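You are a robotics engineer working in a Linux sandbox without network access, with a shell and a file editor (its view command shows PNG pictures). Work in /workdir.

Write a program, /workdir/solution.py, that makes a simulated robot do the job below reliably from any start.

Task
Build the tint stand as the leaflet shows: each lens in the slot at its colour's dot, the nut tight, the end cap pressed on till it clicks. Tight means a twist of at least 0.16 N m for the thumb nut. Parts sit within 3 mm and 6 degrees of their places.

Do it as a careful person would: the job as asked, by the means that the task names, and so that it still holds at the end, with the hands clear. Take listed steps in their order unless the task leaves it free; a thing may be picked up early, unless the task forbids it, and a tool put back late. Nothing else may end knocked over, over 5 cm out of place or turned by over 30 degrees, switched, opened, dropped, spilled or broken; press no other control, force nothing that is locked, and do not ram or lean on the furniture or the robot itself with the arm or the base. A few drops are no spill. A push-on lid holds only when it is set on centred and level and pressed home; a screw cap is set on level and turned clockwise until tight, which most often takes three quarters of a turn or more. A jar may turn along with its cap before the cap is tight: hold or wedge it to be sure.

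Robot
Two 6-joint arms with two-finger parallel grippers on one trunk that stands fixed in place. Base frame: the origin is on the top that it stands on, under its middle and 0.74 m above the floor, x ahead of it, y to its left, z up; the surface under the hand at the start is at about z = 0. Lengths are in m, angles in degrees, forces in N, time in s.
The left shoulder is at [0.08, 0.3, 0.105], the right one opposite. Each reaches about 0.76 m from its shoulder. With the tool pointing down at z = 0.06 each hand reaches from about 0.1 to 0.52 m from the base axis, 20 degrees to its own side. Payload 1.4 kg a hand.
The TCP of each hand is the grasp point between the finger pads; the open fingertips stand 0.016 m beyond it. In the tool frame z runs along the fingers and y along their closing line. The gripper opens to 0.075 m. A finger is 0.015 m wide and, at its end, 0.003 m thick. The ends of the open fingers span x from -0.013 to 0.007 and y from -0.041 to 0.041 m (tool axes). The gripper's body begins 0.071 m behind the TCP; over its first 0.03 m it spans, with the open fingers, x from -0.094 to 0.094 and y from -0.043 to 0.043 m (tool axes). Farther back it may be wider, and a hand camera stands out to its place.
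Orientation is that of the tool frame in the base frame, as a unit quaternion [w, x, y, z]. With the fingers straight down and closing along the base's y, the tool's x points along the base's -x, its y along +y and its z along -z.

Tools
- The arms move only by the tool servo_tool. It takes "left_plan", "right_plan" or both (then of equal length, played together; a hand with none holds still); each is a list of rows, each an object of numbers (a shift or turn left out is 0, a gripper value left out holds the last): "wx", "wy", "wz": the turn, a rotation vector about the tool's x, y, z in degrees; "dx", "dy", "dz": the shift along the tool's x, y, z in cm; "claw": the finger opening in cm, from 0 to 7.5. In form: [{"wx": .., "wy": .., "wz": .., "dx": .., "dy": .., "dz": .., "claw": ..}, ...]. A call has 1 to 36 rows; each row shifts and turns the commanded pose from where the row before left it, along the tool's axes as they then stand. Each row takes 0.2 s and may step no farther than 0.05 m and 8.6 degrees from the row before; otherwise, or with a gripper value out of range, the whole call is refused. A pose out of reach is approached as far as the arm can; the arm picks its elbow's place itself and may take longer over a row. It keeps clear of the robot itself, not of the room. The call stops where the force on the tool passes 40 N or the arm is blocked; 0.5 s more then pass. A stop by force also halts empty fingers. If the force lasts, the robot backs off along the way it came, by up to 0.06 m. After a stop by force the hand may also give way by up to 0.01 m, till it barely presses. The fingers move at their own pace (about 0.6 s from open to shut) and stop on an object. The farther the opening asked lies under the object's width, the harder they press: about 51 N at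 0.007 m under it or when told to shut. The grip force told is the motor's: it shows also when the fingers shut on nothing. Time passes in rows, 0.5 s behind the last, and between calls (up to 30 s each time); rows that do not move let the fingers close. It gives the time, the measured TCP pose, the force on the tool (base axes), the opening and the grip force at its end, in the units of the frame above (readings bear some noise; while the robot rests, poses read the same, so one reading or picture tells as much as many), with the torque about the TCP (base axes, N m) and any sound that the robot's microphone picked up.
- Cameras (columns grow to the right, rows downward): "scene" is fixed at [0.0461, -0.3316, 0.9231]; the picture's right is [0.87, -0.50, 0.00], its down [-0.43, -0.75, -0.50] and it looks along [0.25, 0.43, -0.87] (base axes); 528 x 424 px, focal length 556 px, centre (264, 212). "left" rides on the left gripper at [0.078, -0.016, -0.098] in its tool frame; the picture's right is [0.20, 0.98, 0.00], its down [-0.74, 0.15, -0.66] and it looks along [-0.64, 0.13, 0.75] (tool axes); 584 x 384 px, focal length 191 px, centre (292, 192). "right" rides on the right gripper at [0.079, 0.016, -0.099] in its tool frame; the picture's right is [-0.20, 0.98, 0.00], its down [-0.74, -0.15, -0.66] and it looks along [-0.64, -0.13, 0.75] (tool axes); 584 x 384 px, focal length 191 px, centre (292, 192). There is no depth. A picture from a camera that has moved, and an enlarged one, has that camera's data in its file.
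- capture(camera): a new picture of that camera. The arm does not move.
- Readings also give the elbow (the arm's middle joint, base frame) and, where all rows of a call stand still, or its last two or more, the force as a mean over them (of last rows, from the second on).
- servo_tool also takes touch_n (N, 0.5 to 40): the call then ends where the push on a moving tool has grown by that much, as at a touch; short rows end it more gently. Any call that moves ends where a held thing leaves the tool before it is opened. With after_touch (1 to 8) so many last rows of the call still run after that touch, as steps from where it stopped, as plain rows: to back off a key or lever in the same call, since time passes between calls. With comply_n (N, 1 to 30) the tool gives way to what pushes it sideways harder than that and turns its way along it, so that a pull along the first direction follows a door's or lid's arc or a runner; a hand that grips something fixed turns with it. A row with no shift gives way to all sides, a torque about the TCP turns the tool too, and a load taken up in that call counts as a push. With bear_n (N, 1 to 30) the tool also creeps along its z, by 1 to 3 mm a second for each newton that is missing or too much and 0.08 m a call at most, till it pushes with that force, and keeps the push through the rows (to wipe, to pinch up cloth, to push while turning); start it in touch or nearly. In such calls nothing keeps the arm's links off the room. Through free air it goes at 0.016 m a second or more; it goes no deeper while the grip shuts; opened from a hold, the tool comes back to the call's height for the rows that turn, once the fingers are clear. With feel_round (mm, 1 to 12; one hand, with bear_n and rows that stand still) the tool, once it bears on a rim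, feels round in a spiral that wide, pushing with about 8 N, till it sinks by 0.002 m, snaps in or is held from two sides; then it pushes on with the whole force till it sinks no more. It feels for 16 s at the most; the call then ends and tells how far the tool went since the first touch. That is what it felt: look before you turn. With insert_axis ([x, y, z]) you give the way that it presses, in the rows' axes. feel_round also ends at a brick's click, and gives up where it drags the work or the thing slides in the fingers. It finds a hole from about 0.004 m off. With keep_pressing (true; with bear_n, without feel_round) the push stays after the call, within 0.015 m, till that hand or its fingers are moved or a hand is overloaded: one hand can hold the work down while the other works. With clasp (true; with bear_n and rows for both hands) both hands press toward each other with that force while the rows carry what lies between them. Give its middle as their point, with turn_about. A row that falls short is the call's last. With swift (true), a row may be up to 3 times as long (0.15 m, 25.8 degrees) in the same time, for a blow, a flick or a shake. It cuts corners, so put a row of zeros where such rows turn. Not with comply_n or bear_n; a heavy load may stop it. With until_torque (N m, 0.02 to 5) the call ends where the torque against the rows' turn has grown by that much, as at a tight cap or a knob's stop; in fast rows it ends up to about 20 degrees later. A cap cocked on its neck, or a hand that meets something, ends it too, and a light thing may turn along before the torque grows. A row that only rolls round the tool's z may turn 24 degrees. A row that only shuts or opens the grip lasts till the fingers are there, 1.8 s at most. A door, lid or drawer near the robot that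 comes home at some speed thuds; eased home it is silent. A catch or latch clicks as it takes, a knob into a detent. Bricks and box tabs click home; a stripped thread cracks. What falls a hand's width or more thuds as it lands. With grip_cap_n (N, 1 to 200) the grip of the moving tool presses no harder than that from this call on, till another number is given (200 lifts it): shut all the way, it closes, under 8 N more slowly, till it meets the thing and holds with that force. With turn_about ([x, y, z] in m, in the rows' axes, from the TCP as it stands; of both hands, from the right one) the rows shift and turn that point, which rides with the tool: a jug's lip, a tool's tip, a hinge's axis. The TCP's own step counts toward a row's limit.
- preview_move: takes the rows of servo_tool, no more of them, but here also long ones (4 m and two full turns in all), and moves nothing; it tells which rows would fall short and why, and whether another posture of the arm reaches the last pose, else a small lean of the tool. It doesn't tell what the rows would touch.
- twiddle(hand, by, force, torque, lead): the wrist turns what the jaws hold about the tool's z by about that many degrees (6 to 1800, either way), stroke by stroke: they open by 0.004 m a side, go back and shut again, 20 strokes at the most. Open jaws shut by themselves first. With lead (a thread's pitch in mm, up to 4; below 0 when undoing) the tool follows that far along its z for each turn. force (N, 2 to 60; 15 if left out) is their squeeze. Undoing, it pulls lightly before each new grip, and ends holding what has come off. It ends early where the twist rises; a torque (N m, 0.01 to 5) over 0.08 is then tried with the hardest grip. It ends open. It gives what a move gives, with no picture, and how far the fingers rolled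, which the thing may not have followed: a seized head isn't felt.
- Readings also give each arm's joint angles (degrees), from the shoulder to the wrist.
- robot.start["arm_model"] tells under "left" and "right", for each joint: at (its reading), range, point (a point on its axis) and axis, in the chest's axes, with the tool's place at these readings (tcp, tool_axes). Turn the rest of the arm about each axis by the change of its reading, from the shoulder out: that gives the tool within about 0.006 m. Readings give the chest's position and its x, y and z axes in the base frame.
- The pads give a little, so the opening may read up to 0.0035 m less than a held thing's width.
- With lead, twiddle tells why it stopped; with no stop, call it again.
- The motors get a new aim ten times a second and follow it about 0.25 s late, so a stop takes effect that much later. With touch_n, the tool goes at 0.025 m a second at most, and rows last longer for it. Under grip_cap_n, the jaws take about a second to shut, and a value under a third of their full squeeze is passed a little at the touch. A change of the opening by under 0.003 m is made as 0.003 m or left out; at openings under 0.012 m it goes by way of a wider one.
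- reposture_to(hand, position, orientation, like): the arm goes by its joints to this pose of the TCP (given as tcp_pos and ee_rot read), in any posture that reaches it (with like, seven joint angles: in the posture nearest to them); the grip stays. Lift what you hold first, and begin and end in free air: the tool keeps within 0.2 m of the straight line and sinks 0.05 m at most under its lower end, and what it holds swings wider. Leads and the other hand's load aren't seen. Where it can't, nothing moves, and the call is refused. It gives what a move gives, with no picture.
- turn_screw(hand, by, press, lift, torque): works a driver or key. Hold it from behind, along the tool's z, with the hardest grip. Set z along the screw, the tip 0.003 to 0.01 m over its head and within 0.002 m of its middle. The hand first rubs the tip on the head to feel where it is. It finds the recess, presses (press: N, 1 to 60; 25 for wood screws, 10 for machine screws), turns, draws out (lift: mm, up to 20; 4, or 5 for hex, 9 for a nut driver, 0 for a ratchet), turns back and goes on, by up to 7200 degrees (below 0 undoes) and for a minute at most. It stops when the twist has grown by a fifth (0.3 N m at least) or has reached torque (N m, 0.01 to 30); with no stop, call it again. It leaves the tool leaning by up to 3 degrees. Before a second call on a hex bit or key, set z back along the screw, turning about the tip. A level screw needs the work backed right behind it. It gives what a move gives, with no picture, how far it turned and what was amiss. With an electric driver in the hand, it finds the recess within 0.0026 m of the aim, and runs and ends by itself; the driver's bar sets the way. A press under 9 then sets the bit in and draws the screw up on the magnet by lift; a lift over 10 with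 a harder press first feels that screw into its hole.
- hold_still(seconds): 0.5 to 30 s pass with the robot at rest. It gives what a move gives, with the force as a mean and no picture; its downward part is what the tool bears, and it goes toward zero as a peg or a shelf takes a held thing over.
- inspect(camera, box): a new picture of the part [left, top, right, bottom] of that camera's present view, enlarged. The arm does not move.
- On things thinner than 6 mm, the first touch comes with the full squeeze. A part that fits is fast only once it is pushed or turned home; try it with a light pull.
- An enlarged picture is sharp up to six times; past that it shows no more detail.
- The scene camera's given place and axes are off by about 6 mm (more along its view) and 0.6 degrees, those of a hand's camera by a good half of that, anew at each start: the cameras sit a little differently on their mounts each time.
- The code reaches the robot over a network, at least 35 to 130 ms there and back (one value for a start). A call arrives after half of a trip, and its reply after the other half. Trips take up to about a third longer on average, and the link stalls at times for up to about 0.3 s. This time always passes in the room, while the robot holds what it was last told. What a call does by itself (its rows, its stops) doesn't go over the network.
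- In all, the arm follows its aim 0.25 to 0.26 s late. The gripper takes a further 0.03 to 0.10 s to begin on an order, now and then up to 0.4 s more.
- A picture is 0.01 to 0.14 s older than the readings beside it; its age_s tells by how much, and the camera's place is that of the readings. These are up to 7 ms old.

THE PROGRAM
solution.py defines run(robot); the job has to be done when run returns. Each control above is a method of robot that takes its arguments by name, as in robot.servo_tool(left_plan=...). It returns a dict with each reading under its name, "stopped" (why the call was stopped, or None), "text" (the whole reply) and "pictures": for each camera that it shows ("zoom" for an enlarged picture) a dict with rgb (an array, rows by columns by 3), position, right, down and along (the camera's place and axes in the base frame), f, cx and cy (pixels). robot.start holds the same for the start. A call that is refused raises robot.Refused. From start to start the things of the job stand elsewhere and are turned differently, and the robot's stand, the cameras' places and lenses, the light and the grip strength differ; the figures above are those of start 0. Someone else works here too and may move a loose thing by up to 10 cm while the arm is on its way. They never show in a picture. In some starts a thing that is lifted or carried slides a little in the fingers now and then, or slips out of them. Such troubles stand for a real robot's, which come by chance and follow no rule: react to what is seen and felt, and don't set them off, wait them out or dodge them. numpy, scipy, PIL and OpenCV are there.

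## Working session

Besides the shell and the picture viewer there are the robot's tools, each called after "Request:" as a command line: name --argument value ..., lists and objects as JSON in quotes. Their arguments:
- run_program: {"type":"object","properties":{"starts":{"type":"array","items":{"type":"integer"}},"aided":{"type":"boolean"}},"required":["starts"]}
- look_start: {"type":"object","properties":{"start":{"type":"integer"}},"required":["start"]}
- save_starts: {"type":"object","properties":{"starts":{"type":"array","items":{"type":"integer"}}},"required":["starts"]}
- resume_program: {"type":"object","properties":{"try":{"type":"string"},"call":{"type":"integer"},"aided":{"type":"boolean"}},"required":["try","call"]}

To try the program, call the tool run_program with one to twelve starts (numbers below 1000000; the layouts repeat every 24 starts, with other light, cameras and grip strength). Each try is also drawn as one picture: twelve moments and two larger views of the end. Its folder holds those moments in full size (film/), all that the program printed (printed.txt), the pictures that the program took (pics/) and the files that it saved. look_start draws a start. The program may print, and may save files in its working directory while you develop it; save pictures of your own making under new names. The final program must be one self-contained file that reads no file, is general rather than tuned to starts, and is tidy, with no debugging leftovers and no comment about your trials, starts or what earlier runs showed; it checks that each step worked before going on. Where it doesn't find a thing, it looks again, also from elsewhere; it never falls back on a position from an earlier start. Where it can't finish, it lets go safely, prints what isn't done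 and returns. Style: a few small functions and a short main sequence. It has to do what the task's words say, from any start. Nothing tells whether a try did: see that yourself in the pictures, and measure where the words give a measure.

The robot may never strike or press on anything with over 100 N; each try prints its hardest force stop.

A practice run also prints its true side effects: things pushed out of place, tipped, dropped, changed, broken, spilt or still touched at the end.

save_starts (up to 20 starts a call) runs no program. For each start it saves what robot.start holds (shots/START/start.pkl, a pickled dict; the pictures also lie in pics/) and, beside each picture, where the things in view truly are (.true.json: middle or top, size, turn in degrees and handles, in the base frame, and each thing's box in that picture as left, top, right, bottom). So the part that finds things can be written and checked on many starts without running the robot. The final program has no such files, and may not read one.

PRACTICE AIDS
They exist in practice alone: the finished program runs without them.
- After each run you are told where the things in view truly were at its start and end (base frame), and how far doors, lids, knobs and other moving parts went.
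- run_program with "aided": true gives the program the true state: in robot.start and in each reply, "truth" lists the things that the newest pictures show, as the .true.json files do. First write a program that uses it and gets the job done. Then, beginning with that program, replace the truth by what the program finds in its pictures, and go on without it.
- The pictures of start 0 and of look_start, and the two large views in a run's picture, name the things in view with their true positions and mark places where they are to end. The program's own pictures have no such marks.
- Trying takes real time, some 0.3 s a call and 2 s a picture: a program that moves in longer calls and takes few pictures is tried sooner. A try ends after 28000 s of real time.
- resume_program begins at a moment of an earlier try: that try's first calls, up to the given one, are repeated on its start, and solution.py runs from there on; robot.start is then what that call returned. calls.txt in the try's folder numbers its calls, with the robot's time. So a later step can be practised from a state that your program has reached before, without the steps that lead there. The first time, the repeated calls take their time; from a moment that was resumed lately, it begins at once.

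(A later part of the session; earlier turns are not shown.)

```bash
cd /workdir && cat src/e_find.py src/f_plan.py
```

```text
# ---------------------------------------------------------------- finding things

TINTS = {"red": (-0.3, -1.6, -1.5), "orange": (-0.1, -0.9, -1.6), "yellow": (0, -0.2, -1.3), "green": (-1.3, -0.6, -1.4),
         "teal": (-1.5, -0.5, -0.5), "blue": (-1.5, -1.1, -0.1), "purple": (-0.7, -1.4, -0.2), "pink": (-0.15, -0.7, -0.3),
         "brown": (-0.7, -1.3, -1.7), "grey": (-1, -1, -0.9)}
SMALL_TONES = {"collar": (-0.34, -0.61, -0.84), "spacer": (-0.75, -0.75, -0.76), "drum": (0.27, 0.15, -0.05),
               "nut": (0.14, -0.09, -0.95), "cap": (-1.25, -1.27, -1.28)}
WORK_AREA = np.array([[0.04, -0.66], [0.72, 0.74]])


def grid(low, high, step):
    return np.mgrid[low[0]:high[0]:step, low[1]:high[1]:step].reshape(2, -1).T


def on_table(picture, pixel, height, yaw=0.0):
    """The pose, by the state, of a thing on the table whose point at this height shows at a pixel."""
    def place(x):
        camera = picture.arm.camera(x)
        ray, eye = rotate(camera, picture.rays(pixel[None]))[..., 0, :], origin(camera)
        spot = eye + ray * (height - eye[..., 2:]) / ray[..., 2:]
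        return shift(spot[..., 0], spot[..., 1]) @ turn("z", yaw)
    return place


def open_table(scene, picture):
    """Points of the work area that the picture shows free of known things, and their pixels."""
    points = level(grid(*WORK_AREA, 0.005), PLATE)
    camera = picture.arm.camera()
    points = points[norm(points - origin(camera), axis=1) < 1.6 * camera[2, 3]]
    points = points[scene.in_sight(picture, points + [0, 0, -2 * MM], scene.belief.mean)]
    return points, picture.pixels(apply(inv(camera), points))


def outline_guesses(picture, kind, points, pixels):
    """The likeliest few places of a large thing, by its outline."""
    shape, variants, blur = SHAPES[kind], HERE[None], 2.2
    if kind == "leaflet":
        edges, points = np.vstack(shape.marks)[::2], grid((0.42, -0.4), (0.72, 0.5), 0.012)
        variants, blur = turn("z", np.arange(-36, 37, 4)), 4
    elif kind == "stand":
        edges = np.r_[shape.solids[0].rims[1][::2], trace([(0, 0, 0.04), (0, 0, STUD_TOP)], False)[::6]]
    else:
        light = sample(picture.tones, pixels).mean(1)
        edges, points = shape.solids[0].rims[1][::2], points[light > np.median(light) + 0.1]
        if kind == "rack":
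            variants = turn("z", np.arange(0, 180, 10))
        elif not picture.arm.calibrated():
            variants = np.array([np.diag([size, size, 1, 1]) for size in np.arange(0.85, 1.2, 0.05)])
    poses = (shift(points[:, 0], points[:, 1])[:, None] @ variants).reshape(-1, 4, 4)
    score = picture.support(moved(inv(picture.arm.camera()) @ poses, edges), blur).mean(1) if len(poses) else np.zeros(1)
    for _ in range(2):
        if score.max() > 0.3:
            best = poses[score.argmax()]
            yield origin(best), bearing(best)
            score[norm(origin(poses) - origin(best), axis=1) < 0.06] = 0


def dot_tints(picture, tier):
    """The colours of a tier's dots against its plate."""
    dots = tier.pose() @ spokes(tier.kind) @ shift(SLOT_RADIUS[tier.kind] + DOT_BEYOND, 0, PLATE)
    patch = level(circle(0.002)[::8], 0)
    plate = np.median(picture.tone(apply(dots @ shift(-0.004, 0.014), patch)), axis=0)
    return picture.tone(apply(dots, patch)) - plate


def orient_tier(scene, picture, tier):
    """Tells a tier's like-looking turns apart by its dots' colours and the flat of its hole."""
    turns, seen = spokes(tier.kind), unit(dot_tints(picture, tier))
    wanted = unit(np.array([TINTS[colour] for colour in DOTS[tier.kind]]))
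    colours = np.array([np.mean((np.roll(seen, -k, 0) * wanted).sum(1)) for k in range(len(turns))])
    hole = picture.support(moved(inv(picture.arm.camera()) @ tier.pose() @ turns, tier.shape.marks[0]), 1).mean(1)
    best = (10 * colours + hole).argmax()
    note("orient", tier, colours.round(2), hole.round(2))
    scene.belief.put(tier, None, lambda x: tier.pose(x) @ turns[best], np.zeros(6))
    return colours[best] > 0.85


def lens_tints(picture, rack, lenses):
    """The colours of lenses against their rack."""
    plate = picture.tone(apply(rack.pose(), level(grid((-0.07, -0.008), (0.07, 0.009), 0.008), PLATE)))
    patch = apply(CENTRE @ turn("x", 90), level(grid((-0.012, 0), (0.013, 0.016), 0.004), 0))
    return np.array([picture.tone(apply(lens.pose(), patch)) - plate for lens in lenses])


def sample_tints(scene, picture, rack):
    """Adds what a picture shows of the colours of a rack's lenses to their earlier samples."""
    lenses = scene.children(rack)
    for lens, tint in zip(lenses, lens_tints(picture, rack, lenses)):
        if scene.in_sight(picture, apply(lens.pose(), [[0, 0, 0.051]]), scene.belief.mean, lens).all():
            lens.tint = lens.tint + tint


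def orient_rack(scene, picture, rack):
    """Checks a rack by the colours of its lenses; once those are named they also tell its ends apart."""
    lenses, scores = scene.children(rack), []
    if not lenses or not lenses[0].colour:
        return not lenses or np.mean(norm(lens_tints(picture, rack, lenses), axis=1) > 0.45) > 0.6
    for _ in range(3):
        scores.append(np.sum(lens_tints(picture, rack, lenses) * unit(np.array([TINTS[lens.colour] for lens in lenses]))))
        if len(scores) < 2 or scores[-1] < scores[-2]:
            scene.belief.put(rack, None, lambda x: rack.pose(x) @ turn("z", 180), np.zeros(6))
        else:
            return True
    return True


def name_lenses(scene):
    colours = DOTS["large tier"] + DOTS["small tier"]
    likeness = unit(np.array([lens.tint for lens in scene.all("lens")])) @ unit(np.array([TINTS[c] for c in colours])).T
    for lens, k in zip(scene.all("lens"), linear_sum_assignment(-likeness)[1]):
        lens.colour = colours[k]


def find_large(scene, picture, thing, table):
    """Looks for a tier, a rack, the stand or the leaflet, and checks each guess in an enlarged picture."""
    belief = scene.belief
    check = orient_tier if thing.kind in DOTS else orient_rack if thing.kind == "rack" else lambda *_: True
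    turned = {"large tier": 14, "small tier": 28, "stand": 0}.get(thing.kind, 4)
    sigma = spread(12, 6, 2, turned) if thing.kind == "leaflet" else spread(4, 0.2, 0.1, turned)
    for spot, yaw in outline_guesses(picture, thing.kind, *table):
        before = belief.saved()
        pixel = picture.pixels(apply(inv(picture.arm.camera()), spot[None] + [0, 0, PLATE]))[0]
        belief.put(thing, None, on_table(picture, pixel, PLATE, yaw), sigma)
        close = picture if thing.kind == "leaflet" else scene.zoom(picture.arm, apply(thing.pose(), thing.shape.corners), 0.02)
        if scene.observe(close, thing, 0.7 if thing.kind in DOTS else 0.58, 30) and check(scene, close, thing):
            if thing.kind == "rack":
                sample_tints(scene, close, thing)
            return True
        belief.mean, belief.cov = before
        thing.place = None
    return False


def blobs(picture, pixels):
    """The middles of the compact spots, among the pixels given, that stand out from the table."""
    free = np.zeros(picture.rgb.shape[:2], np.uint8)
    free[tuple(pixels.round().astype(int).T[::-1])] = 1
    free = cv2.morphologyEx(free, cv2.MORPH_CLOSE, np.ones((7, 7)))
    ground = np.log(cv2.medianBlur(picture.rgb, 41).astype(np.float32) + 12)
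    hue, contrast = ground - ground.mean(2, keepdims=True), picture.tones - ground
    grey = norm(hue - np.median(sample(hue, pixels), axis=0), axis=2) < 0.06
    odd = (contrast.mean(2) < -0.35) | (contrast[..., 0] - contrast[..., 2] > 0.18)
    odd = cv2.morphologyEx(odd.astype(np.uint8), cv2.MORPH_OPEN, np.ones((3, 3)))
    count, labels, _, middles = cv2.connectedComponentsWithStats(odd * free * grey)
    for k in range(1, count):
        spot = (labels == k).astype(np.uint8)
        rim = cv2.dilate(spot, np.ones((7, 7))) > spot
        if 15 < spot.sum() < 900 and odd[rim].mean() < 0.15 and free[rim].mean() > 0.7:
            yield middles[k]


def tone_mismatch(picture, part):
    """How far the colour of a small part is from what it should be against the table."""
    pose, shape = part.pose(), part.shape
    own = level(circle(0.78 * shape.radius), shape.height - MM) if upright(part) else level(circle(0.003), shape.height / 2)
    miss = picture.tone(apply(pose, own)) - picture.tone(level(circle(shape.radius + 0.02, *origin(pose)[:2]), 0)) - SMALL_TONES[part.kind]
    return norm(miss - 0.6 * miss.mean())


def upright(part):
    return part.pose()[2, 2] > 0.9


def rest(scene, picture, pixel, part, yaw):
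    """Puts a small part on the table at a pixel: upright or, with a yaw, on its side."""
    shape = part.shape
    if yaw is None:
        return scene.belief.put(part, None, on_table(picture, pixel, 0.6 * shape.height), spread(3, 0.2, 0.1, 0))
    place = on_table(picture, pixel, shape.radius, yaw)
    scene.belief.put(part, None, lambda x: place(x) @ shape.on_side, [0.2 * MM, 3 * MM, 3 * MM, 12 * DEG, 0.1 * DEG, 0])


def rate_guess(scene, picture, close, pixel, kind, yaw):
    """How well a small part that rests in this way suits an enlarged picture."""
    belief, before = scene.belief, scene.belief.saved()
    scene.things.append(Thing(belief, kind))
    rest(scene, picture, pixel, scene.things[-1], yaw)
    quality, belief.mean, _ = scene.fit(close, scene.things[-1])
    score = (quality or 0) - 0.5 * tone_mismatch(close, scene.things.pop())
    belief.mean, belief.cov = before
    return score


def find_small(scene, picture, pixel):
    """Enlarges a blob and takes it for the small part that fits it best, if one of that kind is missing."""
    parts, spot = scene.all(*SMALL_TONES), origin(on_table(picture, pixel, 0.012)(scene.belief.mean))
    wanted = {part.kind: part for part in parts if not part.known()}
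    if not wanted or any(norm(origin(p.pose()) - spot) < p.shape.radius + 0.012 for p in parts if p.known()):
        return
    close = scene.zoom(picture.arm, spot[None] + [0, 0, 0.012], 0.045)
    guesses = [(kind, None) for kind in SMALL_TONES]
    guesses += [(kind, yaw) for kind, part in wanted.items() if part.lost_at is not None for yaw in range(0, 360, 30)]
    scores = [rate_guess(scene, picture, close, pixel, *guess) for guess in guesses]
    kind, yaw = guesses[np.argmax(scores)]
    note("small", spot.round(3), {g: round(float(v), 2) for g, v in zip(guesses, scores) if v > max(scores) - 0.25})
    if kind in wanted and max(scores) > 0.55:
        rest(scene, picture, pixel, wanted[kind], yaw)
        scene.observe(close, wanted[kind])


def scan(scene, arm):
    """Refines the large things in view and looks for all that are missing."""
    picture = arm.picture()
    for thing in scene.all("large tier", "small tier", "rack", "stand"):
        if thing.known() and thing.parent is None and (thing.kind in DOTS or arm.calibrated()):
            points = apply(thing.pose(), thing.shape.corners)
            if len(scene.visible_edges(picture, thing, scene.belief.mean)) > 50 and norm(points.mean(0) - origin(arm.camera())) < 0.62:
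                close = scene.zoom(arm, points, 0.025 if arm.calibrated() else 0.07)
                if scene.observe(close, thing, 0.7 if thing.kind in DOTS else 0.55) and thing.kind == "rack":
                    sample_tints(scene, close, thing)
    table = open_table(scene, picture)
    for thing in scene.all(*DOTS) + scene.all("leaflet") + scene.all("rack") + [scene.stand]:
        if not thing.known() and len(table[0]) and (thing.kind in DOTS or arm.calibrated()):
            table = open_table(scene, picture) if find_large(scene, picture, thing, table) else table
    for pixel in blobs(picture, table[1]) if len(table[0]) and arm.calibrated() else []:
        find_small(scene, picture, pixel)


def calibrate_mount(scene, arm):
    """Finds where the camera sits on its hand from the open fingertips."""
    fingers = Thing(scene.belief, "fingers")
    fingers.shape = fingers_shape(arm.width)
    scene.belief.put(fingers, arm, HERE, spread(0.2, 0.2, 0.2, 0.2))
    return scene.observe(arm.picture([146, 120, 438, 312]), fingers)


# ---------------------------------------------------------------- keeping clear

HIGH = np.array([0, -12, 86, 84, 0, 0])
AZIMUTHS = np.arange(-180, 180, 7.5)
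LEANS, SIDEWAYS = [28, 14, 42, 0, -14, -26, -34, 52, -42], [65, 80, 95, -90]
ROOMY = 0.03


def posture(arm, pan, tip, roll):
    """A high posture, mirrored for the right arm."""
    return HIGH + arm.side * np.array([pan, 0, 0, 0, tip, roll], float)


def grasps(shape, azimuths, lean=LEANS[0]):
    """Poses of the tool in a thing's frame; it leans so that the wrist stays within its range high up."""
    depth = shape.depth @ shift(z=0.004 * (np.abs(lean) > 60))
    return shift(z=shape.grip) @ turn("z", azimuths) @ turn("y", -lean) @ FLIP @ inv(TIP) @ depth


def solids_of(things):
    """Solids with their poses and the extra room they need."""
    return [(*pair, 0) for thing in things for pair in thing.solids()]


def obstacles(scene, arm, spared=()):
    other = scene.other(arm)
    things = [thing for thing in scene.found() if thing.root() is not arm and thing not in spared]
    return solids_of(things) + [(*pair, 0) for pair in scene.fixtures()] + [(*pair, 0.035) for pair in other.solids(other.q, other.width)]


def clearance(arm, q, width, room):
    """The least gap between the arm with its load and the solids of the room, for each row of readings."""
    own, gaps = arm.solids(q, width)[1:], np.full(len(q), ROOMY)
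    if arm.held:
        own += [(solid, arm.frames(q)[-1] @ inv(arm.pose()) @ pose) for solid, pose in arm.held.solids()]
    middles = np.vstack([apply(pose, solid.middle) for solid, pose, _ in room])
    radii = np.array([solid.radius + extra for solid, _, extra in room])
    for mine, poses in own:
        apart = norm(apply(poses, mine.middle) - middles, axis=2) - radii - mine.radius
        for k in np.flatnonzero((apart < gaps[:, None]).any(0)):
            (theirs, pose, extra), near = room[k], apart[:, k] < gaps
            gaps[near] = np.minimum(gaps[near], theirs.gap(mine, inv(pose) @ poses[near]) - extra)
    return gaps


def rate(scene, arm, exact, passing, width, spared=(), grazed=()):
    """How well the arm can take each choice of tool poses; minus infinity where it cannot.

    Poses that it only passes may lean a little. It may graze the table and some things. After troubles, chance has a say."""
    tools = np.stack(exact + passing, -3)
    q = arm.exact_reading(tools)
    leeway = arm.leeway(q)
    leeway[..., len(exact):, 3] += 12
    slack, scores = leeway.min((-2, -1)), np.full(tools.shape[:-3], -np.inf)
    ok = slack > 3
    if ok.any():
        gaps, grazes = [clearance(arm, q[ok].reshape(-1, 6), width, room).reshape(ok.sum(), -1).min(1) / MM
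                        for room in (obstacles(scene, arm, [*spared, *grazed]), solids_of(grazed) + [(TABLE, HERE, 0)])]
        comfort = 0.5 * np.log(np.minimum(slack[ok], 15)) - abs(q[ok][..., 5]).max(1) / 200 + np.minimum(grazes - 2, 0) / 3
        scores[ok] = np.where((gaps > 3) & (grazes > (-6 if grazed else -2.5)), np.log(np.maximum(gaps, 3) * MM) + comfort, -np.inf)
    return scores + scene.random.normal(0, 0.3 * min(scene.troubles, 4), scores.shape)


def best_of(scores, what):
    """The index of the best score."""
    scores = np.array(scores)
    if scores.max() == -np.inf:
        raise Trouble(f"no pose to {what}")
    return np.unravel_index(scores.argmax(), scores.shape)


def detours(scene, arm, goal):
    """Lists of postures to pass through, the plainest first, each with the share of the usual room it has to keep."""
    def lifted(q, share):
        return q + share * (HIGH - q) * [0, 1, 1, 1, 0, 0]

    def way_out(q, scale):
        up, back, share = scene.random.uniform(0, [0.05, 0.06, 1.2])
        out = arm.reading(shift(z=up) @ arm.frames(q)[-1] @ shift(z=-back))
        return list(np.clip([out, lifted(out, share) + scene.random.normal(0, scale, 6)], LOWEST + 4, HIGHEST - 4))
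    for a, b in (0, 0), (0.4, 0), (0, 0.4), (0.4, 0.4), (1, 0), (0, 1), (1, 1):
        yield [lifted(q, share) for q, share in ((arm.aim, a), (goal, b)) if share], 1
    for need in np.linspace(0, 1, 160):
        yield way_out(arm.aim, 20 * need) + way_out(goal, 20 * need)[::-1], min(1.3 - need, 1)
    for need in np.linspace(0, 1, 40):
        yield arm.way_back + way_out(goal, 20 * need)[::-1], 0.6 - need / 2


def travel(scene, arm, goal):
    """Takes the arm to these joint readings by a way that has room all along."""
    room = obstacles(scene, arm) + [(TABLE, HERE, 0)]
    ends = clearance(arm, np.array([arm.aim, goal]), arm.width, room)
    for vias, care in detours(scene, arm, goal):
        stops = [arm.aim, *vias, goal]
        path = np.vstack([arm.aim] + [glide(arm.side, a, b) for a, b in zip(stops, stops[1:])])
        checked = np.r_[(path[:-1] + path[1:]) / 2, path]
        tips = origin(forward(arm.side, checked)[-1])
        growing = ends - 0.3 * abs(ends) + 0.15 * care * norm(tips[:, None] - tips[[len(path) - 1, -1]], axis=2)
        if (clearance(arm, checked, arm.width, room) >= np.minimum(growing.min(1), 0.02 * care)).all():
            arm.way_back = stops[::-1]
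            arm.play(path[1:])
            return arm.rebase()
    raise Trouble(f"no free way for the {arm.name} arm")


def park(scene, arm):
    """Out of the other arm's way, with the camera on the middle of the table."""
    travel(scene, arm, posture(arm, -5, -20, -55))
```

```bash
cd /workdir && cat src/g_handle.py src/k_main.py
```

```text
# ---------------------------------------------------------------- looking round, picking up, setting down

LOOKOUTS = [(45, -35, 105), (-5, -35, 105), (-5, 35, -105), (20, -15, 80), (-25, -30, 85), (15, 20, -85)]
LIFT, STATION = shift(z=0.028), np.array([0.24, 0])


def wake(scene):
    """Lifts the hands off the table and finds how their cameras sit."""
    for arm in scene.arms:
        x, y, _ = origin(arm.pose())
        lifted = shift(x, y, 0.28) @ turn("z", arm.q[0]) @ turn("y", -30) @ turn("z", arm.q[5]) @ FLIP
        arm.play(glide(arm.side, arm.q, arm.reading(lifted)))
        park(scene, arm)
        for width in 0.075, 0.035:
            arm.grip(width)
            calibrate_mount(scene, arm)


def missing(scene):
    return [thing for thing in scene.things if (not thing.tint.any() if thing.kind == "lens" else not thing.known())]


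def survey(scene, thorough=False):
    """Looks from high up, and again from elsewhere, until everything is found."""
    for (count, lookouts), arm in product(enumerate([LOOKOUTS[:3], LOOKOUTS[3:], LOOKOUTS]), scene.arms):
        if not (missing(scene) or thorough and count == 0):
            return
        arm.grip(0.013)
        for lookout in lookouts:
            if missing(scene) or thorough and count == 0:
                travel(scene, arm, posture(arm, *lookout + scene.random.normal(0, 3 * count, 3)))
                scan(scene, arm)
        park(scene, arm)
    if missing(scene):
        raise Trouble("cannot find the " + ", ".join(map(str, missing(scene))))


def look(scene, arm, *things, around=None):
    """Takes one enlarged picture and fits these things to it: the quality, False or None (hidden) for each."""
    around = np.vstack([apply(thing.pose(), thing.shape.corners) for thing in things]) if around is None else around
    picture = scene.zoom(arm, around)
    return [scene.track(picture, thing) for thing in things]


def look_twice(scene, *things, around=None):
    """Looks with both cameras; gives for each thing the quality of the better fit, 0 where it is not found in place."""
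    return [max(a or 0, b or 0) for a, b in zip(*[look(scene, arm, *things, around=around) for arm in scene.arms])]


def confirm(scene, arm, thing):
    """Refines where a thing is; a loose one that has gone from there counts as lost."""
    root = thing if thing.root() in scene.arms else thing.root()
    if look(scene, arm, root) == [False]:
        if root.parent is None and root.shape is not SHAPES["keyed stand"]:
            root.lose()
        raise Trouble(f"the {root} is not where it was")
    if thing is not root:
        look(scene, arm, thing)


def opening(thing):
    return min(thing.shape.width + (0.014 if thing.kind == "lens" else 0.026), 0.075)


def rate_tools(scene, arm, thing, exact, spared=(), grazed=()):
    """How well the arm can take some poses and grip or release a thing at the last, with the ways there and up."""
    last, back = exact[-1], thing.shape.back
    return rate(scene, arm, exact, [last @ (back + HERE) / 2, last @ back, LIFT @ last], opening(thing), [thing, *spared], grazed)


def take_hold(scene, arm, thing, grasp):
    """Grips a thing with the tool at this pose in its frame."""
    arm.grip(opening(thing))
    travel(scene, arm, arm.reading(thing.seat() @ grasp @ thing.shape.back))
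    for back in 0.02, 0:
        before = origin(thing.pose())
        confirm(scene, arm, thing)
        if norm(origin(thing.pose()) - before) > 0.02:
            raise Trouble(f"the {thing} has moved")
        arm.reach(thing.seat() @ grasp @ shift(z=-back), within=0.002)
    arm.grip(0)
    if abs(arm.width - thing.shape.width + MM) > 0.0024:
        let_go(arm, thing)
        if thing.kind == "lens" and thing.parent not in scene.arms and scene.troubles:
            thing.lose()
        raise Trouble(f"missed the {thing}")


def pick(scene, arm, thing, grasp, sway=HERE):
    """Grips a thing, and lifts it a little or has the other hand let go of it."""
    giver = thing.parent
    take_hold(scene, arm, thing, sway @ grasp)
    scene.belief.put(thing, arm, inv(grasp), IN_HAND * (thing.shape.width > 0.01 or [1, 0.25, 1, 0.4, 1, 0.4]))
    arm.held, arm.held_width = thing, arm.width
    if giver in scene.arms:
        let_go(giver, thing, giver.width + 0.012)
        park(scene, giver)
    else:
        arm.reach(LIFT @ arm.pose(), 0.01, 0.005)
    check_hold(scene, arm)


def check_hold(scene, arm):
    """Measures how the held thing sits in the fingers."""
    if arm.empty() or look(scene, arm, arm.held) == [False]:
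        raise Trouble(f"the {arm.held} does not sit right in the hand")


def let_go(arm, thing, width=None):
    arm.held = None
    arm.grip(width or opening(thing))
    arm.step(after=thing.shape.back)
    arm.rebase()


def plan(scene, thing, places, yaws, leans, spared=()):
    """The arm, the grasp and the yaw that suit both where a round thing is and the places it has to pass."""
    poses, scores = [grasps(thing.shape, AZIMUTHS, lean) for lean in leans], []
    steps = np.round((AZIMUTHS[:, None] + yaws + 180) / 7.5).astype(int) % len(AZIMUTHS)
    for arm, k in product(scene.arms, range(len(leans))):
        placing = rate_tools(scene, arm, thing, [place @ poses[k] for place in places], spared)
        scores.append(rate_tools(scene, arm, thing, [thing.pose() @ poses[k]])[:, None] + placing[steps] - 0.2 * k)
        if thing.shape is SHAPES["keyed stand"]:
            scores[-1][abs(np.sin(AZIMUTHS * DEG)) > 0.4] = -np.inf
        if thing.kind in DOTS:
            scores[-1] -= (yaws / 70) ** 2
    a, k, g, y = best_of(np.reshape(scores, (2, len(leans), *steps.shape)), f"move the {thing}")
    return scene.arms[a], poses[k][g], turn("z", yaws[y])


def touch_down(arm, place, step=3 * MM):
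    """Lowers the held thing from over a place until it rests on something."""
    for depth in np.arange(0, 0.016, step):
        if arm.push(arm.tool_for(shift(z=-depth) @ place), stride=0.003)[2] < -1.2 * MM:
            return


def carry_to(scene, thing, place, yaws=AZIMUTHS):
    """Moves a thing to a place on the table, where it may be turned by any of these yaws."""
    choices = (yaws, LEANS[:1] if thing is scene.stand else LEANS) if upright(thing) else (np.zeros(1), SIDEWAYS)
    arm, grasp, turned = plan(scene, thing, [shift(z=0.01) @ place, place], *choices)
    pick(scene, arm, thing, grasp)
    set_down(scene, arm, place @ turned)
    park(scene, arm)


def set_down(scene, arm, place):
    """Puts the held thing on the table at this pose."""
    def resting(x):
        pose = thing.pose(x)
        return shift(pose[..., 0, 3], pose[..., 1, 3]) @ turn("z", bearing(pose @ inv(place))) @ shift(*-place[:2, 3]) @ place
    thing = arm.held
    travel(scene, arm, arm.reading(arm.tool_for(shift(z=0.03) @ place)))
    check_hold(scene, arm)
    arm.reach(arm.tool_for(shift(z=0.008) @ place), 0.01, 0.0015)
    touch_down(arm, place)
    scene.belief.put(thing, None, resting, spread(3, 0.2, 0.1, 3))
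    let_go(arm, thing)
    confirm(scene, arm, thing)


def put_aside(scene, arm):
    """Stands the held part on the table or, where the hand cannot, lays it down as it sits in the fingers."""
    part = arm.held
    scene.belief.loosen(part.slot, IN_HAND)
    look_twice(scene, part)
    places = (shift(*STATION) if part is scene.stand else vacant_place(scene, part)) @ turn("z", AZIMUTHS)
    scores = rate_tools(scene, arm, part, [arm.tool_for(places)])
    if scores.max() > -np.inf:
        return set_down(scene, arm, places[scores.argmax()])
    tools = shift(z=0.025) @ places[0] @ grasps(part.shape, AZIMUTHS)
    travel(scene, arm, arm.reading(tools[best_of(rate_tools(scene, arm, part, [tools]), f"put the {part} down")]))
    touch_down(arm, shift(z=0.002 - min(apply(part.pose(), part.shape.corners)[:, 2].min(), 0.025)) @ part.pose())
    part.lose()
    let_go(arm, part)


def free_gap(scene, spots, needs):
    """For each spot, the least room left to the things listed with the distance they need from it."""
    gaps = [np.ones(len(spots))]
    for solids, need in needs:
        for solid, pose in solids:
            gaps.append(solid.heights(apply(inv(pose), level(spots, 0.006))).max(1) - need)
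    return np.min(gaps, 0)


def vacant_place(scene, part):
    """A free place near a part and well away from the station, turned toward its arm as the stand is or lying across."""
    spots, size, (x, y, _) = grid((0.16, -0.52), (0.46, 0.53), 0.02), part.shape.radius, origin(part.pose())
    others = [pair for thing in scene.found() if thing is not part for pair in thing.solids()[:1]] + scene.fixtures()
    room = np.minimum(free_gap(scene, spots, [(others, size)]), norm(spots - STATION, axis=1) - 0.11 - size)
    base = origin(arm_base(part.parent.side if part.parent in scene.arms else np.sign(y)))[:2]
    awkward = np.maximum(abs(norm(spots - base, axis=1) - 0.29) - 0.05, 0) + (spots[:, 1] * base[1] < 0)
    score = np.minimum(room, 0.06) + 3 * np.minimum(room - 0.015, 0) - 0.05 * norm(spots - [x, y], axis=1) - 0.5 * awkward
    spot = spots[(score + scene.random.normal(0, 0.004 * scene.troubles, len(spots))).argmax()]
    outward, to_station = np.angle(([spot, STATION] - base) @ [1, 1j], True)
    if part.parent is None and not upright(part):
        return shift(*spot) @ turn("z", outward + scene.random.choice([-80, 80])) @ part.shape.on_side
    return shift(*spot) @ turn("z", bearing(scene.stand.pose()) + outward - to_station)


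# ---------------------------------------------------------------- the job

LEAFLET = [(set_up_stand, "stand"), (thread, "collar"), (thread, "large tier"),
           *[(seat_lens, colour) for colour in ("blue", "teal", "green", "yellow", "pink", "purple", "orange", "red")],
           (thread, "spacer"), (thread, "small tier"),
           *[(seat_lens, colour) for colour in ("brown", "brown", "grey", "grey")],
           (thread, "spacer"), (thread, "drum"), (screw_on, "nut"), (press_on, "cap")]


def over_spindle(scene, point):
    return scene.stand.known() and norm((point - origin(scene.stand.pose()))[:2]) < 0.015


def withdraw(scene, arm):
    """Takes a hand clear of whatever it was working on."""
    part = arm.held
    if not arm.empty():
        threaded = part is not scene.stand and over_spindle(scene, origin(part.pose()))
        arm.step(before=shift(z=max(STUD_TOP + 0.01 - height_of(scene, part), 0) if threaded else 0.015))
        return
    if part:
        part.lose()
        arm.held = None
    if origin(arm.pose())[2] < 0.22:
        arm.grip(min(arm.width + 0.01, 0.075))
        arm.step(after=shift(z=-0.04))


def check_stand(scene):
    """Looks where the stand is now, in ever wider circles, and whether a lost part has run down its spindle."""
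    stand = scene.stand
    for doubt in 1, 8, 25:
        scene.belief.loosen(stand.slot, doubt * NUDGED)
        around = apply(stand.pose(), rod(0.08 + 0.003 * doubt, 0, STUD_TOP).corners)
        if any(look_twice(scene, *spindle(scene)[2::-1], around=around)):
            break
    for part in missing(scene):
        if part.kind != "lens" and over_spindle(scene, part.lost_at):
            scene.belief.put(part, stand, shift(z=ON_STUD.get(part.kind) or seat_of(scene, part)), spread(0.3, 2, 1, 3))
            if not look_twice(scene, part)[0]:
                part.lose()


def clear_hands(scene, keep=()):
    """Sets down what the hands hold, unless it is of a kind to keep, and parks the arms, as far as that works."""
    for arm in scene.arms:
        with suppress(Trouble):
            withdraw(scene, arm)
            if arm.held and arm.held.kind not in keep:
                put_aside(scene, arm)
    for arm in scene.arms:
        with suppress(Trouble):
            park(scene, arm)


def recover(scene):
    """Frees the hands and finds again what has been lost."""
    clear_hands(scene, keep=["lens"])
    if any(arm.held and arm.empty() or arm.held is scene.stand for arm in scene.arms):
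        raise Trouble("cannot free the hands")
    if scene.stand.shape is SHAPES["keyed stand"]:
        check_stand(scene)
    survey(scene)
    for lens in scene.all("lens"):
        if not lens.known():
            find_lens(scene, lens)


def get_ready(scene):
    wake(scene)
    survey(scene, thorough=True)
    name_lenses(scene)


def persist(scene, step, *parts):
    """Tries a step, and again after tidying up, a few times."""
    for scene.troubles in range(9):
        try:
            if scene.troubles:
                recover(scene)
            return step(scene, *parts)
        except Trouble as trouble:
            note("!! trouble", trouble)
            reason = trouble
    raise Trouble(reason)


def run(robot):
    scene, done = Scene(robot), []
    try:
        persist(scene, get_ready)
        for step, name in LEAFLET:
            part = next(thing for thing in scene.things if name in (thing.kind, thing.colour) and thing not in done)
            persist(scene, step, part)
            done.append(part)
            note("DONE", part, scene, done)
        print("The tint stand is built.")
    except Trouble as trouble:
        clear_hands(scene)
        print(f"Stopped: {trouble}. Not done: {', '.join(name for _, name in LEAFLET[len(done):])}.")
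```

```bash
cd /workdir && cat src/h_build.py
```

```text
# ---------------------------------------------------------------- parts that go on the spindle

STUD = np.array([[0, 0, SHOULDER - 0.015], [0, 0, STUD_TOP]])
LOWEST_TIP = 0.124
ON_STUD, PITCH = {"nut": 0.178, "cap": 0.189}, 1.25 * MM
FIRM_TWIST, LEAST_TWIST = 0.34, 0.28  # as read, which is with up to 0.12 N m of the wrist's friction


def facing(scene, arm):
    """The azimuth, in the stand's frame, at which an arm points straight at the stand."""
    x, y, _ = -origin(inv(scene.stand.pose()) @ arm_base(arm.side))
    return np.arctan2(y, x) / DEG


def flat_votes(picture, stand, yaws):
    """How well the upright edges of the shaft show for each direction of its flat."""
    shape, nudges, votes = SHAPES["keyed stand"], shift(np.linspace(-1.2, 1.2, 13) * MM), []
    for pose in inv(picture.arm.camera()) @ stand.pose() @ turn("z", yaws):
        eye = origin(inv(pose))[None]
        edges = shape.edges(eye)
        edges = edges[(edges[:, 2] > 0.14) & (abs(edges[:, 5]) > 0.9)]
        edges = edges[~shape.solids[1].hides(edges[:, :3], eye, -0.15 * MM)]
        votes.append((picture.support(moved(nudges @ pose, edges), 1.2) - 0.4).sum(1).max())
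    return np.array(votes)


def find_flat(scene):
    """Looks at the shaft from six sides to tell which way its flat faces."""
    stand, yaws, votes = scene.stand, np.arange(0, 360, 4), 0
    for arm in scene.arms:
        arm.grip(0.075)
        for aside in -35, 0, 35:
            travel(scene, arm, arm.reading(stand.pose() @ grasps(stand.shape, facing(scene, arm) + aside) @ shift(z=-0.075)))
            confirm(scene, arm, stand)
            votes = votes + flat_votes(scene.zoom(arm, apply(stand.pose(), STUD), 0.005), stand, yaws)
        park(scene, arm)
    note("flat lead", votes.max() - votes[abs((yaws - yaws[votes.argmax()] + 180) % 360 - 180) > 15].max())
    scene.belief.put(stand, None, lambda x: stand.pose(x) @ turn("z", yaws[votes.argmax()]), spread(0.5, 0, 0, 2))
    stand.shape = SHAPES["keyed stand"]


def clear_station(scene):
    """A spot for the stand that both arms reach well; parts that are in the way are moved off."""
    spots, parts = grid((0.225, -0.03), (0.251, 0.031), 0.005), scene.all(*DOTS, *SMALL_TONES)
    gaps = [free_gap(scene, spots, [(part.solids()[:1], 0.078 if part.kind in ("collar", "large tier") else 0.115)]) for part in parts]
    gaps = [np.minimum(gap, free_gap(scene, STATION[None] / 2, [(part.solids()[:1], 0.03)])) for part, gap in zip(parts, gaps)]
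    fixed = free_gap(scene, spots, [(thing.solids()[:1], 0.13) for thing in scene.all("rack", "leaflet")])
    best = ((np.array(gaps) < 0).sum(0) - 100 * np.minimum(fixed, 0) + 40 * norm(spots - STATION, axis=1)).argmin()
    note("station", spots[best], fixed[best], [str(p) for p, gap in zip(parts, gaps) if gap[best] < 0])
    for part, gap in zip(parts, gaps):
        if gap[best] < 0:
            carry_to(scene, part, vacant_place(scene, part))
    return spots[best]


def set_up_stand(scene, stand):
    """Puts the stand between the arms, squarely turned, so that they reach every slot."""
    station = clear_station(scene)
    for _ in range(4):
        keyed = stand.shape is SHAPES["keyed stand"]
        if keyed or norm(origin(stand.pose())[:2] - station) > 0.03:
            carry_to(scene, stand, shift(*station), np.arange(-180, 180, 90) if keyed else AZIMUTHS)
        find_flat(scene)
        note("stand at", origin(stand.pose()), bearing(stand.pose()))
        if norm(origin(stand.pose())[:2] - station) < 0.008 and abs((bearing(stand.pose()) + 45) % 90 - 45) < 5:
            return
    raise Trouble("the stand does not stay squarely")


def spindle(scene):
    """The stand and the parts threaded on it."""
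    return [scene.stand, *scene.children(scene.stand)]


def stack(scene):
    return [thing for thing in scene.found() if thing.root() is scene.stand]


def height_of(scene, part):
    return origin(inv(scene.stand.pose()) @ part.pose())[2]


def seat_of(scene, part):
    """The height at which a part rests on those threaded before it."""
    return PLATE + sum(round(other.shape.height, 3) for other in scene.children(scene.stand) if other is not part)


def fetch_part(scene, part, places, yaws):
    """Picks a part with an arm that can take it to these places, after moving it to where one can."""
    for relays_left in 2, 1, 0:
        try:
            arm, grasp, _ = plan(scene, part, places, yaws, LEANS[:1] if upright(part) else SIDEWAYS, spindle(scene))
            break
        except Trouble:
            if not relays_left:
                raise
            carry_to(scene, part, vacant_place(scene, part))
    pick(scene, arm, part, grasp)


def bring_over_stud(scene, part, lowest):
    """Takes a part to above the stud; gives the arm and the part's turn in the stand's frame."""
    places = [scene.stand.pose() @ shift(z=z) for z in (STUD_TOP + 0.012, lowest)]
    yaws = np.zeros(1) if part.kind in DOTS else AZIMUTHS
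    if part.parent not in scene.arms:
        fetch_part(scene, part, places, yaws)
    arm, turns = part.parent, turn("z", yaws)
    scores = rate_tools(scene, arm, part, [arm.tool_for(place @ turns) for place in places], spindle(scene))
    turned = turns[best_of(scores, f"bring the {part} over the stud")]
    travel(scene, arm, arm.reading(arm.tool_for(places[0] @ turned)))
    return arm, turned


def line_up(scene, arm, base, place, marks):
    """Brings the held part to a place in the frame of a base, looking with both cameras at it and at marks of the base."""
    part = arm.held
    scene.belief.loosen(part.slot, IN_HAND / 2)
    for _ in range(4):
        around = np.r_[apply(base.pose(), marks), apply(part.pose(), part.shape.corners)]
        seen = [look(scene, eye, base, part, around=around) for eye in (arm, scene.other(arm))]
        if not all(any(results) for results in zip(*seen)):
            check_hold(scene, arm)
            confirm(scene, scene.other(arm), base)
        off = norm(origin(base.pose() @ place) - origin(part.pose()))
        note("line up", (untwist(inv(base.pose() @ place) @ part.pose()) * np.repeat([1000, 1 / DEG], 3)).round(1))
        arm.reach(arm.tool_for(base.pose() @ place), 0.008, 0.8 * MM)
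        if off < 0.004:
            return


def goes_down(scene, arm, place, depth):
    """Lowers the held part from a place in the stand's frame; goes back up if that is blocked."""
    start = scene.stand.pose() @ place
    short = arm.push(arm.tool_for(start), arm.tool_for(shift(z=-depth) @ start), stride=0.004)
    note("down", origin(place), short * 1000, arm.reply[arm.name + "_wrist_force"])
    if short[2] < -1.6 * MM:
        arm.push(arm.tool_for(start))
    return short[2] >= -1.6 * MM


def leave_on_spindle(scene, arm, part, place, doubt):
    """Lets go of a part and checks that it has come to this place in the stand's frame."""
    scene.belief.put(part, scene.stand, place, doubt)
    scene.belief.loosen(scene.stand.slot, NUDGED / 2)
    let_go(arm, part)
    seen = look_twice(scene, part)
    park(scene, arm)
    if not any(seen + look_twice(scene, part)):
        part.lose()
        raise Trouble(f"the {part} is not seen on its seat")


def thread(scene, part):
    """Slides a part onto the spindle, as far as the hand can go with it, and lets it run down to its seat."""
    stand, seat = scene.stand, seat_of(scene, part)
    if part.parent is stand:
        return
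    lens_tops = [height_of(scene, lens) + lens.shape.height + 0.009 for lens in scene.all("lens") if lens.root() is stand]
    lowest = max(max([LOWEST_TIP, *lens_tops]) - part.shape.grip, seat + 0.002)
    arm, turned = bring_over_stud(scene, part, lowest)
    aside = 1.3 * MM if part.kind in DOTS else 0
    for attempt in range(7):
        place = shift(*[aside, 0] + scene.random.normal(0, 0.3 * MM * attempt, 2), STUD_TOP + 0.005) @ turned
        line_up(scene, arm, stand, place, STUD)
        if goes_down(scene, arm, place, 0.014):
            break
    else:
        raise Trouble(f"the {part} does not go over the stud")
    arm.reach(arm.tool_for(stand.pose() @ shift(aside, 0, SHOULDER + 0.005) @ turned), 0.006, 0.002)
    for attempt in range(14):
        dither = twist(scene.random.normal(0, attempt % 5 * spread(0.25, 0, 0, 1.2)))
        if attempt in (5, 10):
            line_up(scene, arm, stand, shift(z=SHOULDER + 0.005) @ turned, STUD)
        if goes_down(scene, arm, shift(z=SHOULDER + 0.004) @ dither @ turned, 0.012):
            break
    else:
        raise Trouble(f"the {part} does not go over the shaft")
    arm.push(arm.tool_for(stand.pose() @ shift(z=lowest) @ turned), stride=0.006)
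    note("slid", height_of(scene, part) - lowest, arm.reply[arm.name + "_wrist_force"])
    leave_on_spindle(scene, arm, part, shift(z=seat) @ turned, spread(0.3, 0.3, 0.3, 3))


# ---------------------------------------------------------------- nut and cap

def press_onto_stud(scene, part, force):
    """Feels a close-fitting part onto the stud; gives the arm and whether it clicked."""
    stand, height = scene.stand, ON_STUD[part.kind]
    arm, turned = bring_over_stud(scene, part, height)
    hover = shift(z=STUD_TOP + 0.004) @ turned
    for _ in range(5):
        line_up(scene, arm, stand, hover, STUD)
        arm.push(arm.tool_for(stand.pose() @ shift(z=-0.003) @ hover), stride=0.004)
        heard = arm.feel_down(force, 4)
        scene.belief.loosen(arm.wobble, 2 * WOBBLE)
        look_twice(scene, stand, part, around=apply(stand.pose(), STUD))
        off = origin(inv(stand.pose()) @ part.pose()) - [0, 0, height]
        note("FELT", off * 1000, heard, arm.reply["stopped"])
        if norm(off[:2]) < 0.005 and off[2] < 0.004:
            return arm, heard
        arm.push(arm.tool_for(shift(z=STUD_TOP + 0.004 - height - off[2]) @ part.pose()))
    raise Trouble(f"the {part} does not go onto the stud")


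def grip_nut(scene, arm, nut, step):
    """Swings the open fingers back round the nut and grips it; gives the rows of a clockwise stroke."""
    azimuths = facing(scene, arm) + np.arange(54, -55, -step)
    sinking = height_of(scene, nut) + PITCH * (azimuths - azimuths[0]) / 360
    tools = scene.stand.pose() @ shift(z=sinking) @ grasps(nut.shape, azimuths)
    behind = -bearing(arm.pose() @ inv(tools[0]))
    back = azimuths[0] - behind * (1 - eased(abs(behind) / 7)[:, 0])
    arm.play(arm.reading(scene.stand.pose() @ shift(z=sinking[0]) @ grasps(nut.shape, back)))
    arm.rebase()
    arm.grip(0)
    if abs(arm.width - nut.shape.width + MM) > 0.003:
        raise Trouble("missed the nut")
    return arm.reading(tools[1:])


def stroke(scene, arm, nut, carefully):
    """Turns the nut by one stroke; tells whether it resisted or, when done carefully, whether it is tight."""
    rows, start, twists = grip_nut(scene, arm, nut, 3 if carefully else 6), arm.pose(), [0]
    if carefully:
        for row in rows:
            arm.play(row[None])
            twists.append(arm.reply[arm.name + "_ft_torque"][2])
            if min(twists[-2:]) > FIRM_TWIST:
                break
        firm = np.minimum(twists[1:], twists[:-1]).max() > LEAST_TWIST
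    else:
        firm = arm.play(rows, rest=1, until_torque=0.15)
    turned = -bearing(arm.pose() @ inv(start))
    note("stroke", firm, turned, arm.width, arm.reply[arm.name + "_ft_torque"], arm.reply[arm.name + "_wrist_force"], twists)
    arm.grip(0.04)
    scene.belief.put(nut, scene.stand, shift(z=height_of(scene, nut) - PITCH * turned / 360), spread(0.2, 0.7, 0.5, 0))
    scene.belief.loosen(scene.stand.slot, spread(0.4, 0, 0, 0.5))
    return firm


def reach_round(scene, part):
    """Brings the open fingers of the nearer hand round a part that sits on the stud."""
    arm = scene.nearest_arm(origin(part.pose()))
    tool = lambda: scene.stand.pose() @ shift(z=height_of(scene, part)) @ grasps(part.shape, facing(scene, arm))
    arm.grip(0.04)
    travel(scene, arm, arm.reading(tool() @ part.shape.back))
    look_twice(scene, scene.stand, part, around=apply(scene.stand.pose(), STUD))
    arm.reach(tool())
    return arm


def screw_on(scene, nut):
    """Starts the nut on its thread and turns it down until it is tight on the drum."""
    if nut.parent is not scene.stand:
        arm, _ = press_onto_stud(scene, nut, 6)
        leave_on_spindle(scene, arm, nut, shift(z=ON_STUD["nut"]), spread(0.3, 2, 1, 0))
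    arm = reach_round(scene, nut)
    for count in range(45):
        tight = stroke(scene, arm, nut, False) and stroke(scene, arm, nut, True)
        if tight or count % 3 == 0:
            look(scene, arm, nut)
            note("H", height_of(scene, nut))
        if tight:
            break
    let_go(arm, nut, 0.04)
    park(scene, arm)
    if not tight or height_of(scene, nut) > seat_of(scene, nut) + 0.0025:
        raise Trouble("the nut does not come down tight")


def press_on(scene, cap):
    """Presses the cap onto the stud until it clicks."""
    if cap.parent is scene.stand:
        arm, heard = reach_round(scene, cap), False
        arm.grip(0)
    else:
        arm, heard = press_onto_stud(scene, cap, 28)
    heard = arm.feel_down(30, 1) or heard or arm.feel_down(30, 2)
    leave_on_spindle(scene, arm, cap, shift(z=ON_STUD["cap"]), spread(0.3, 1.5, 1, 0))
    note("cap at", height_of(scene, cap), heard)
    if not heard:
        raise Trouble("the cap did not click")
```

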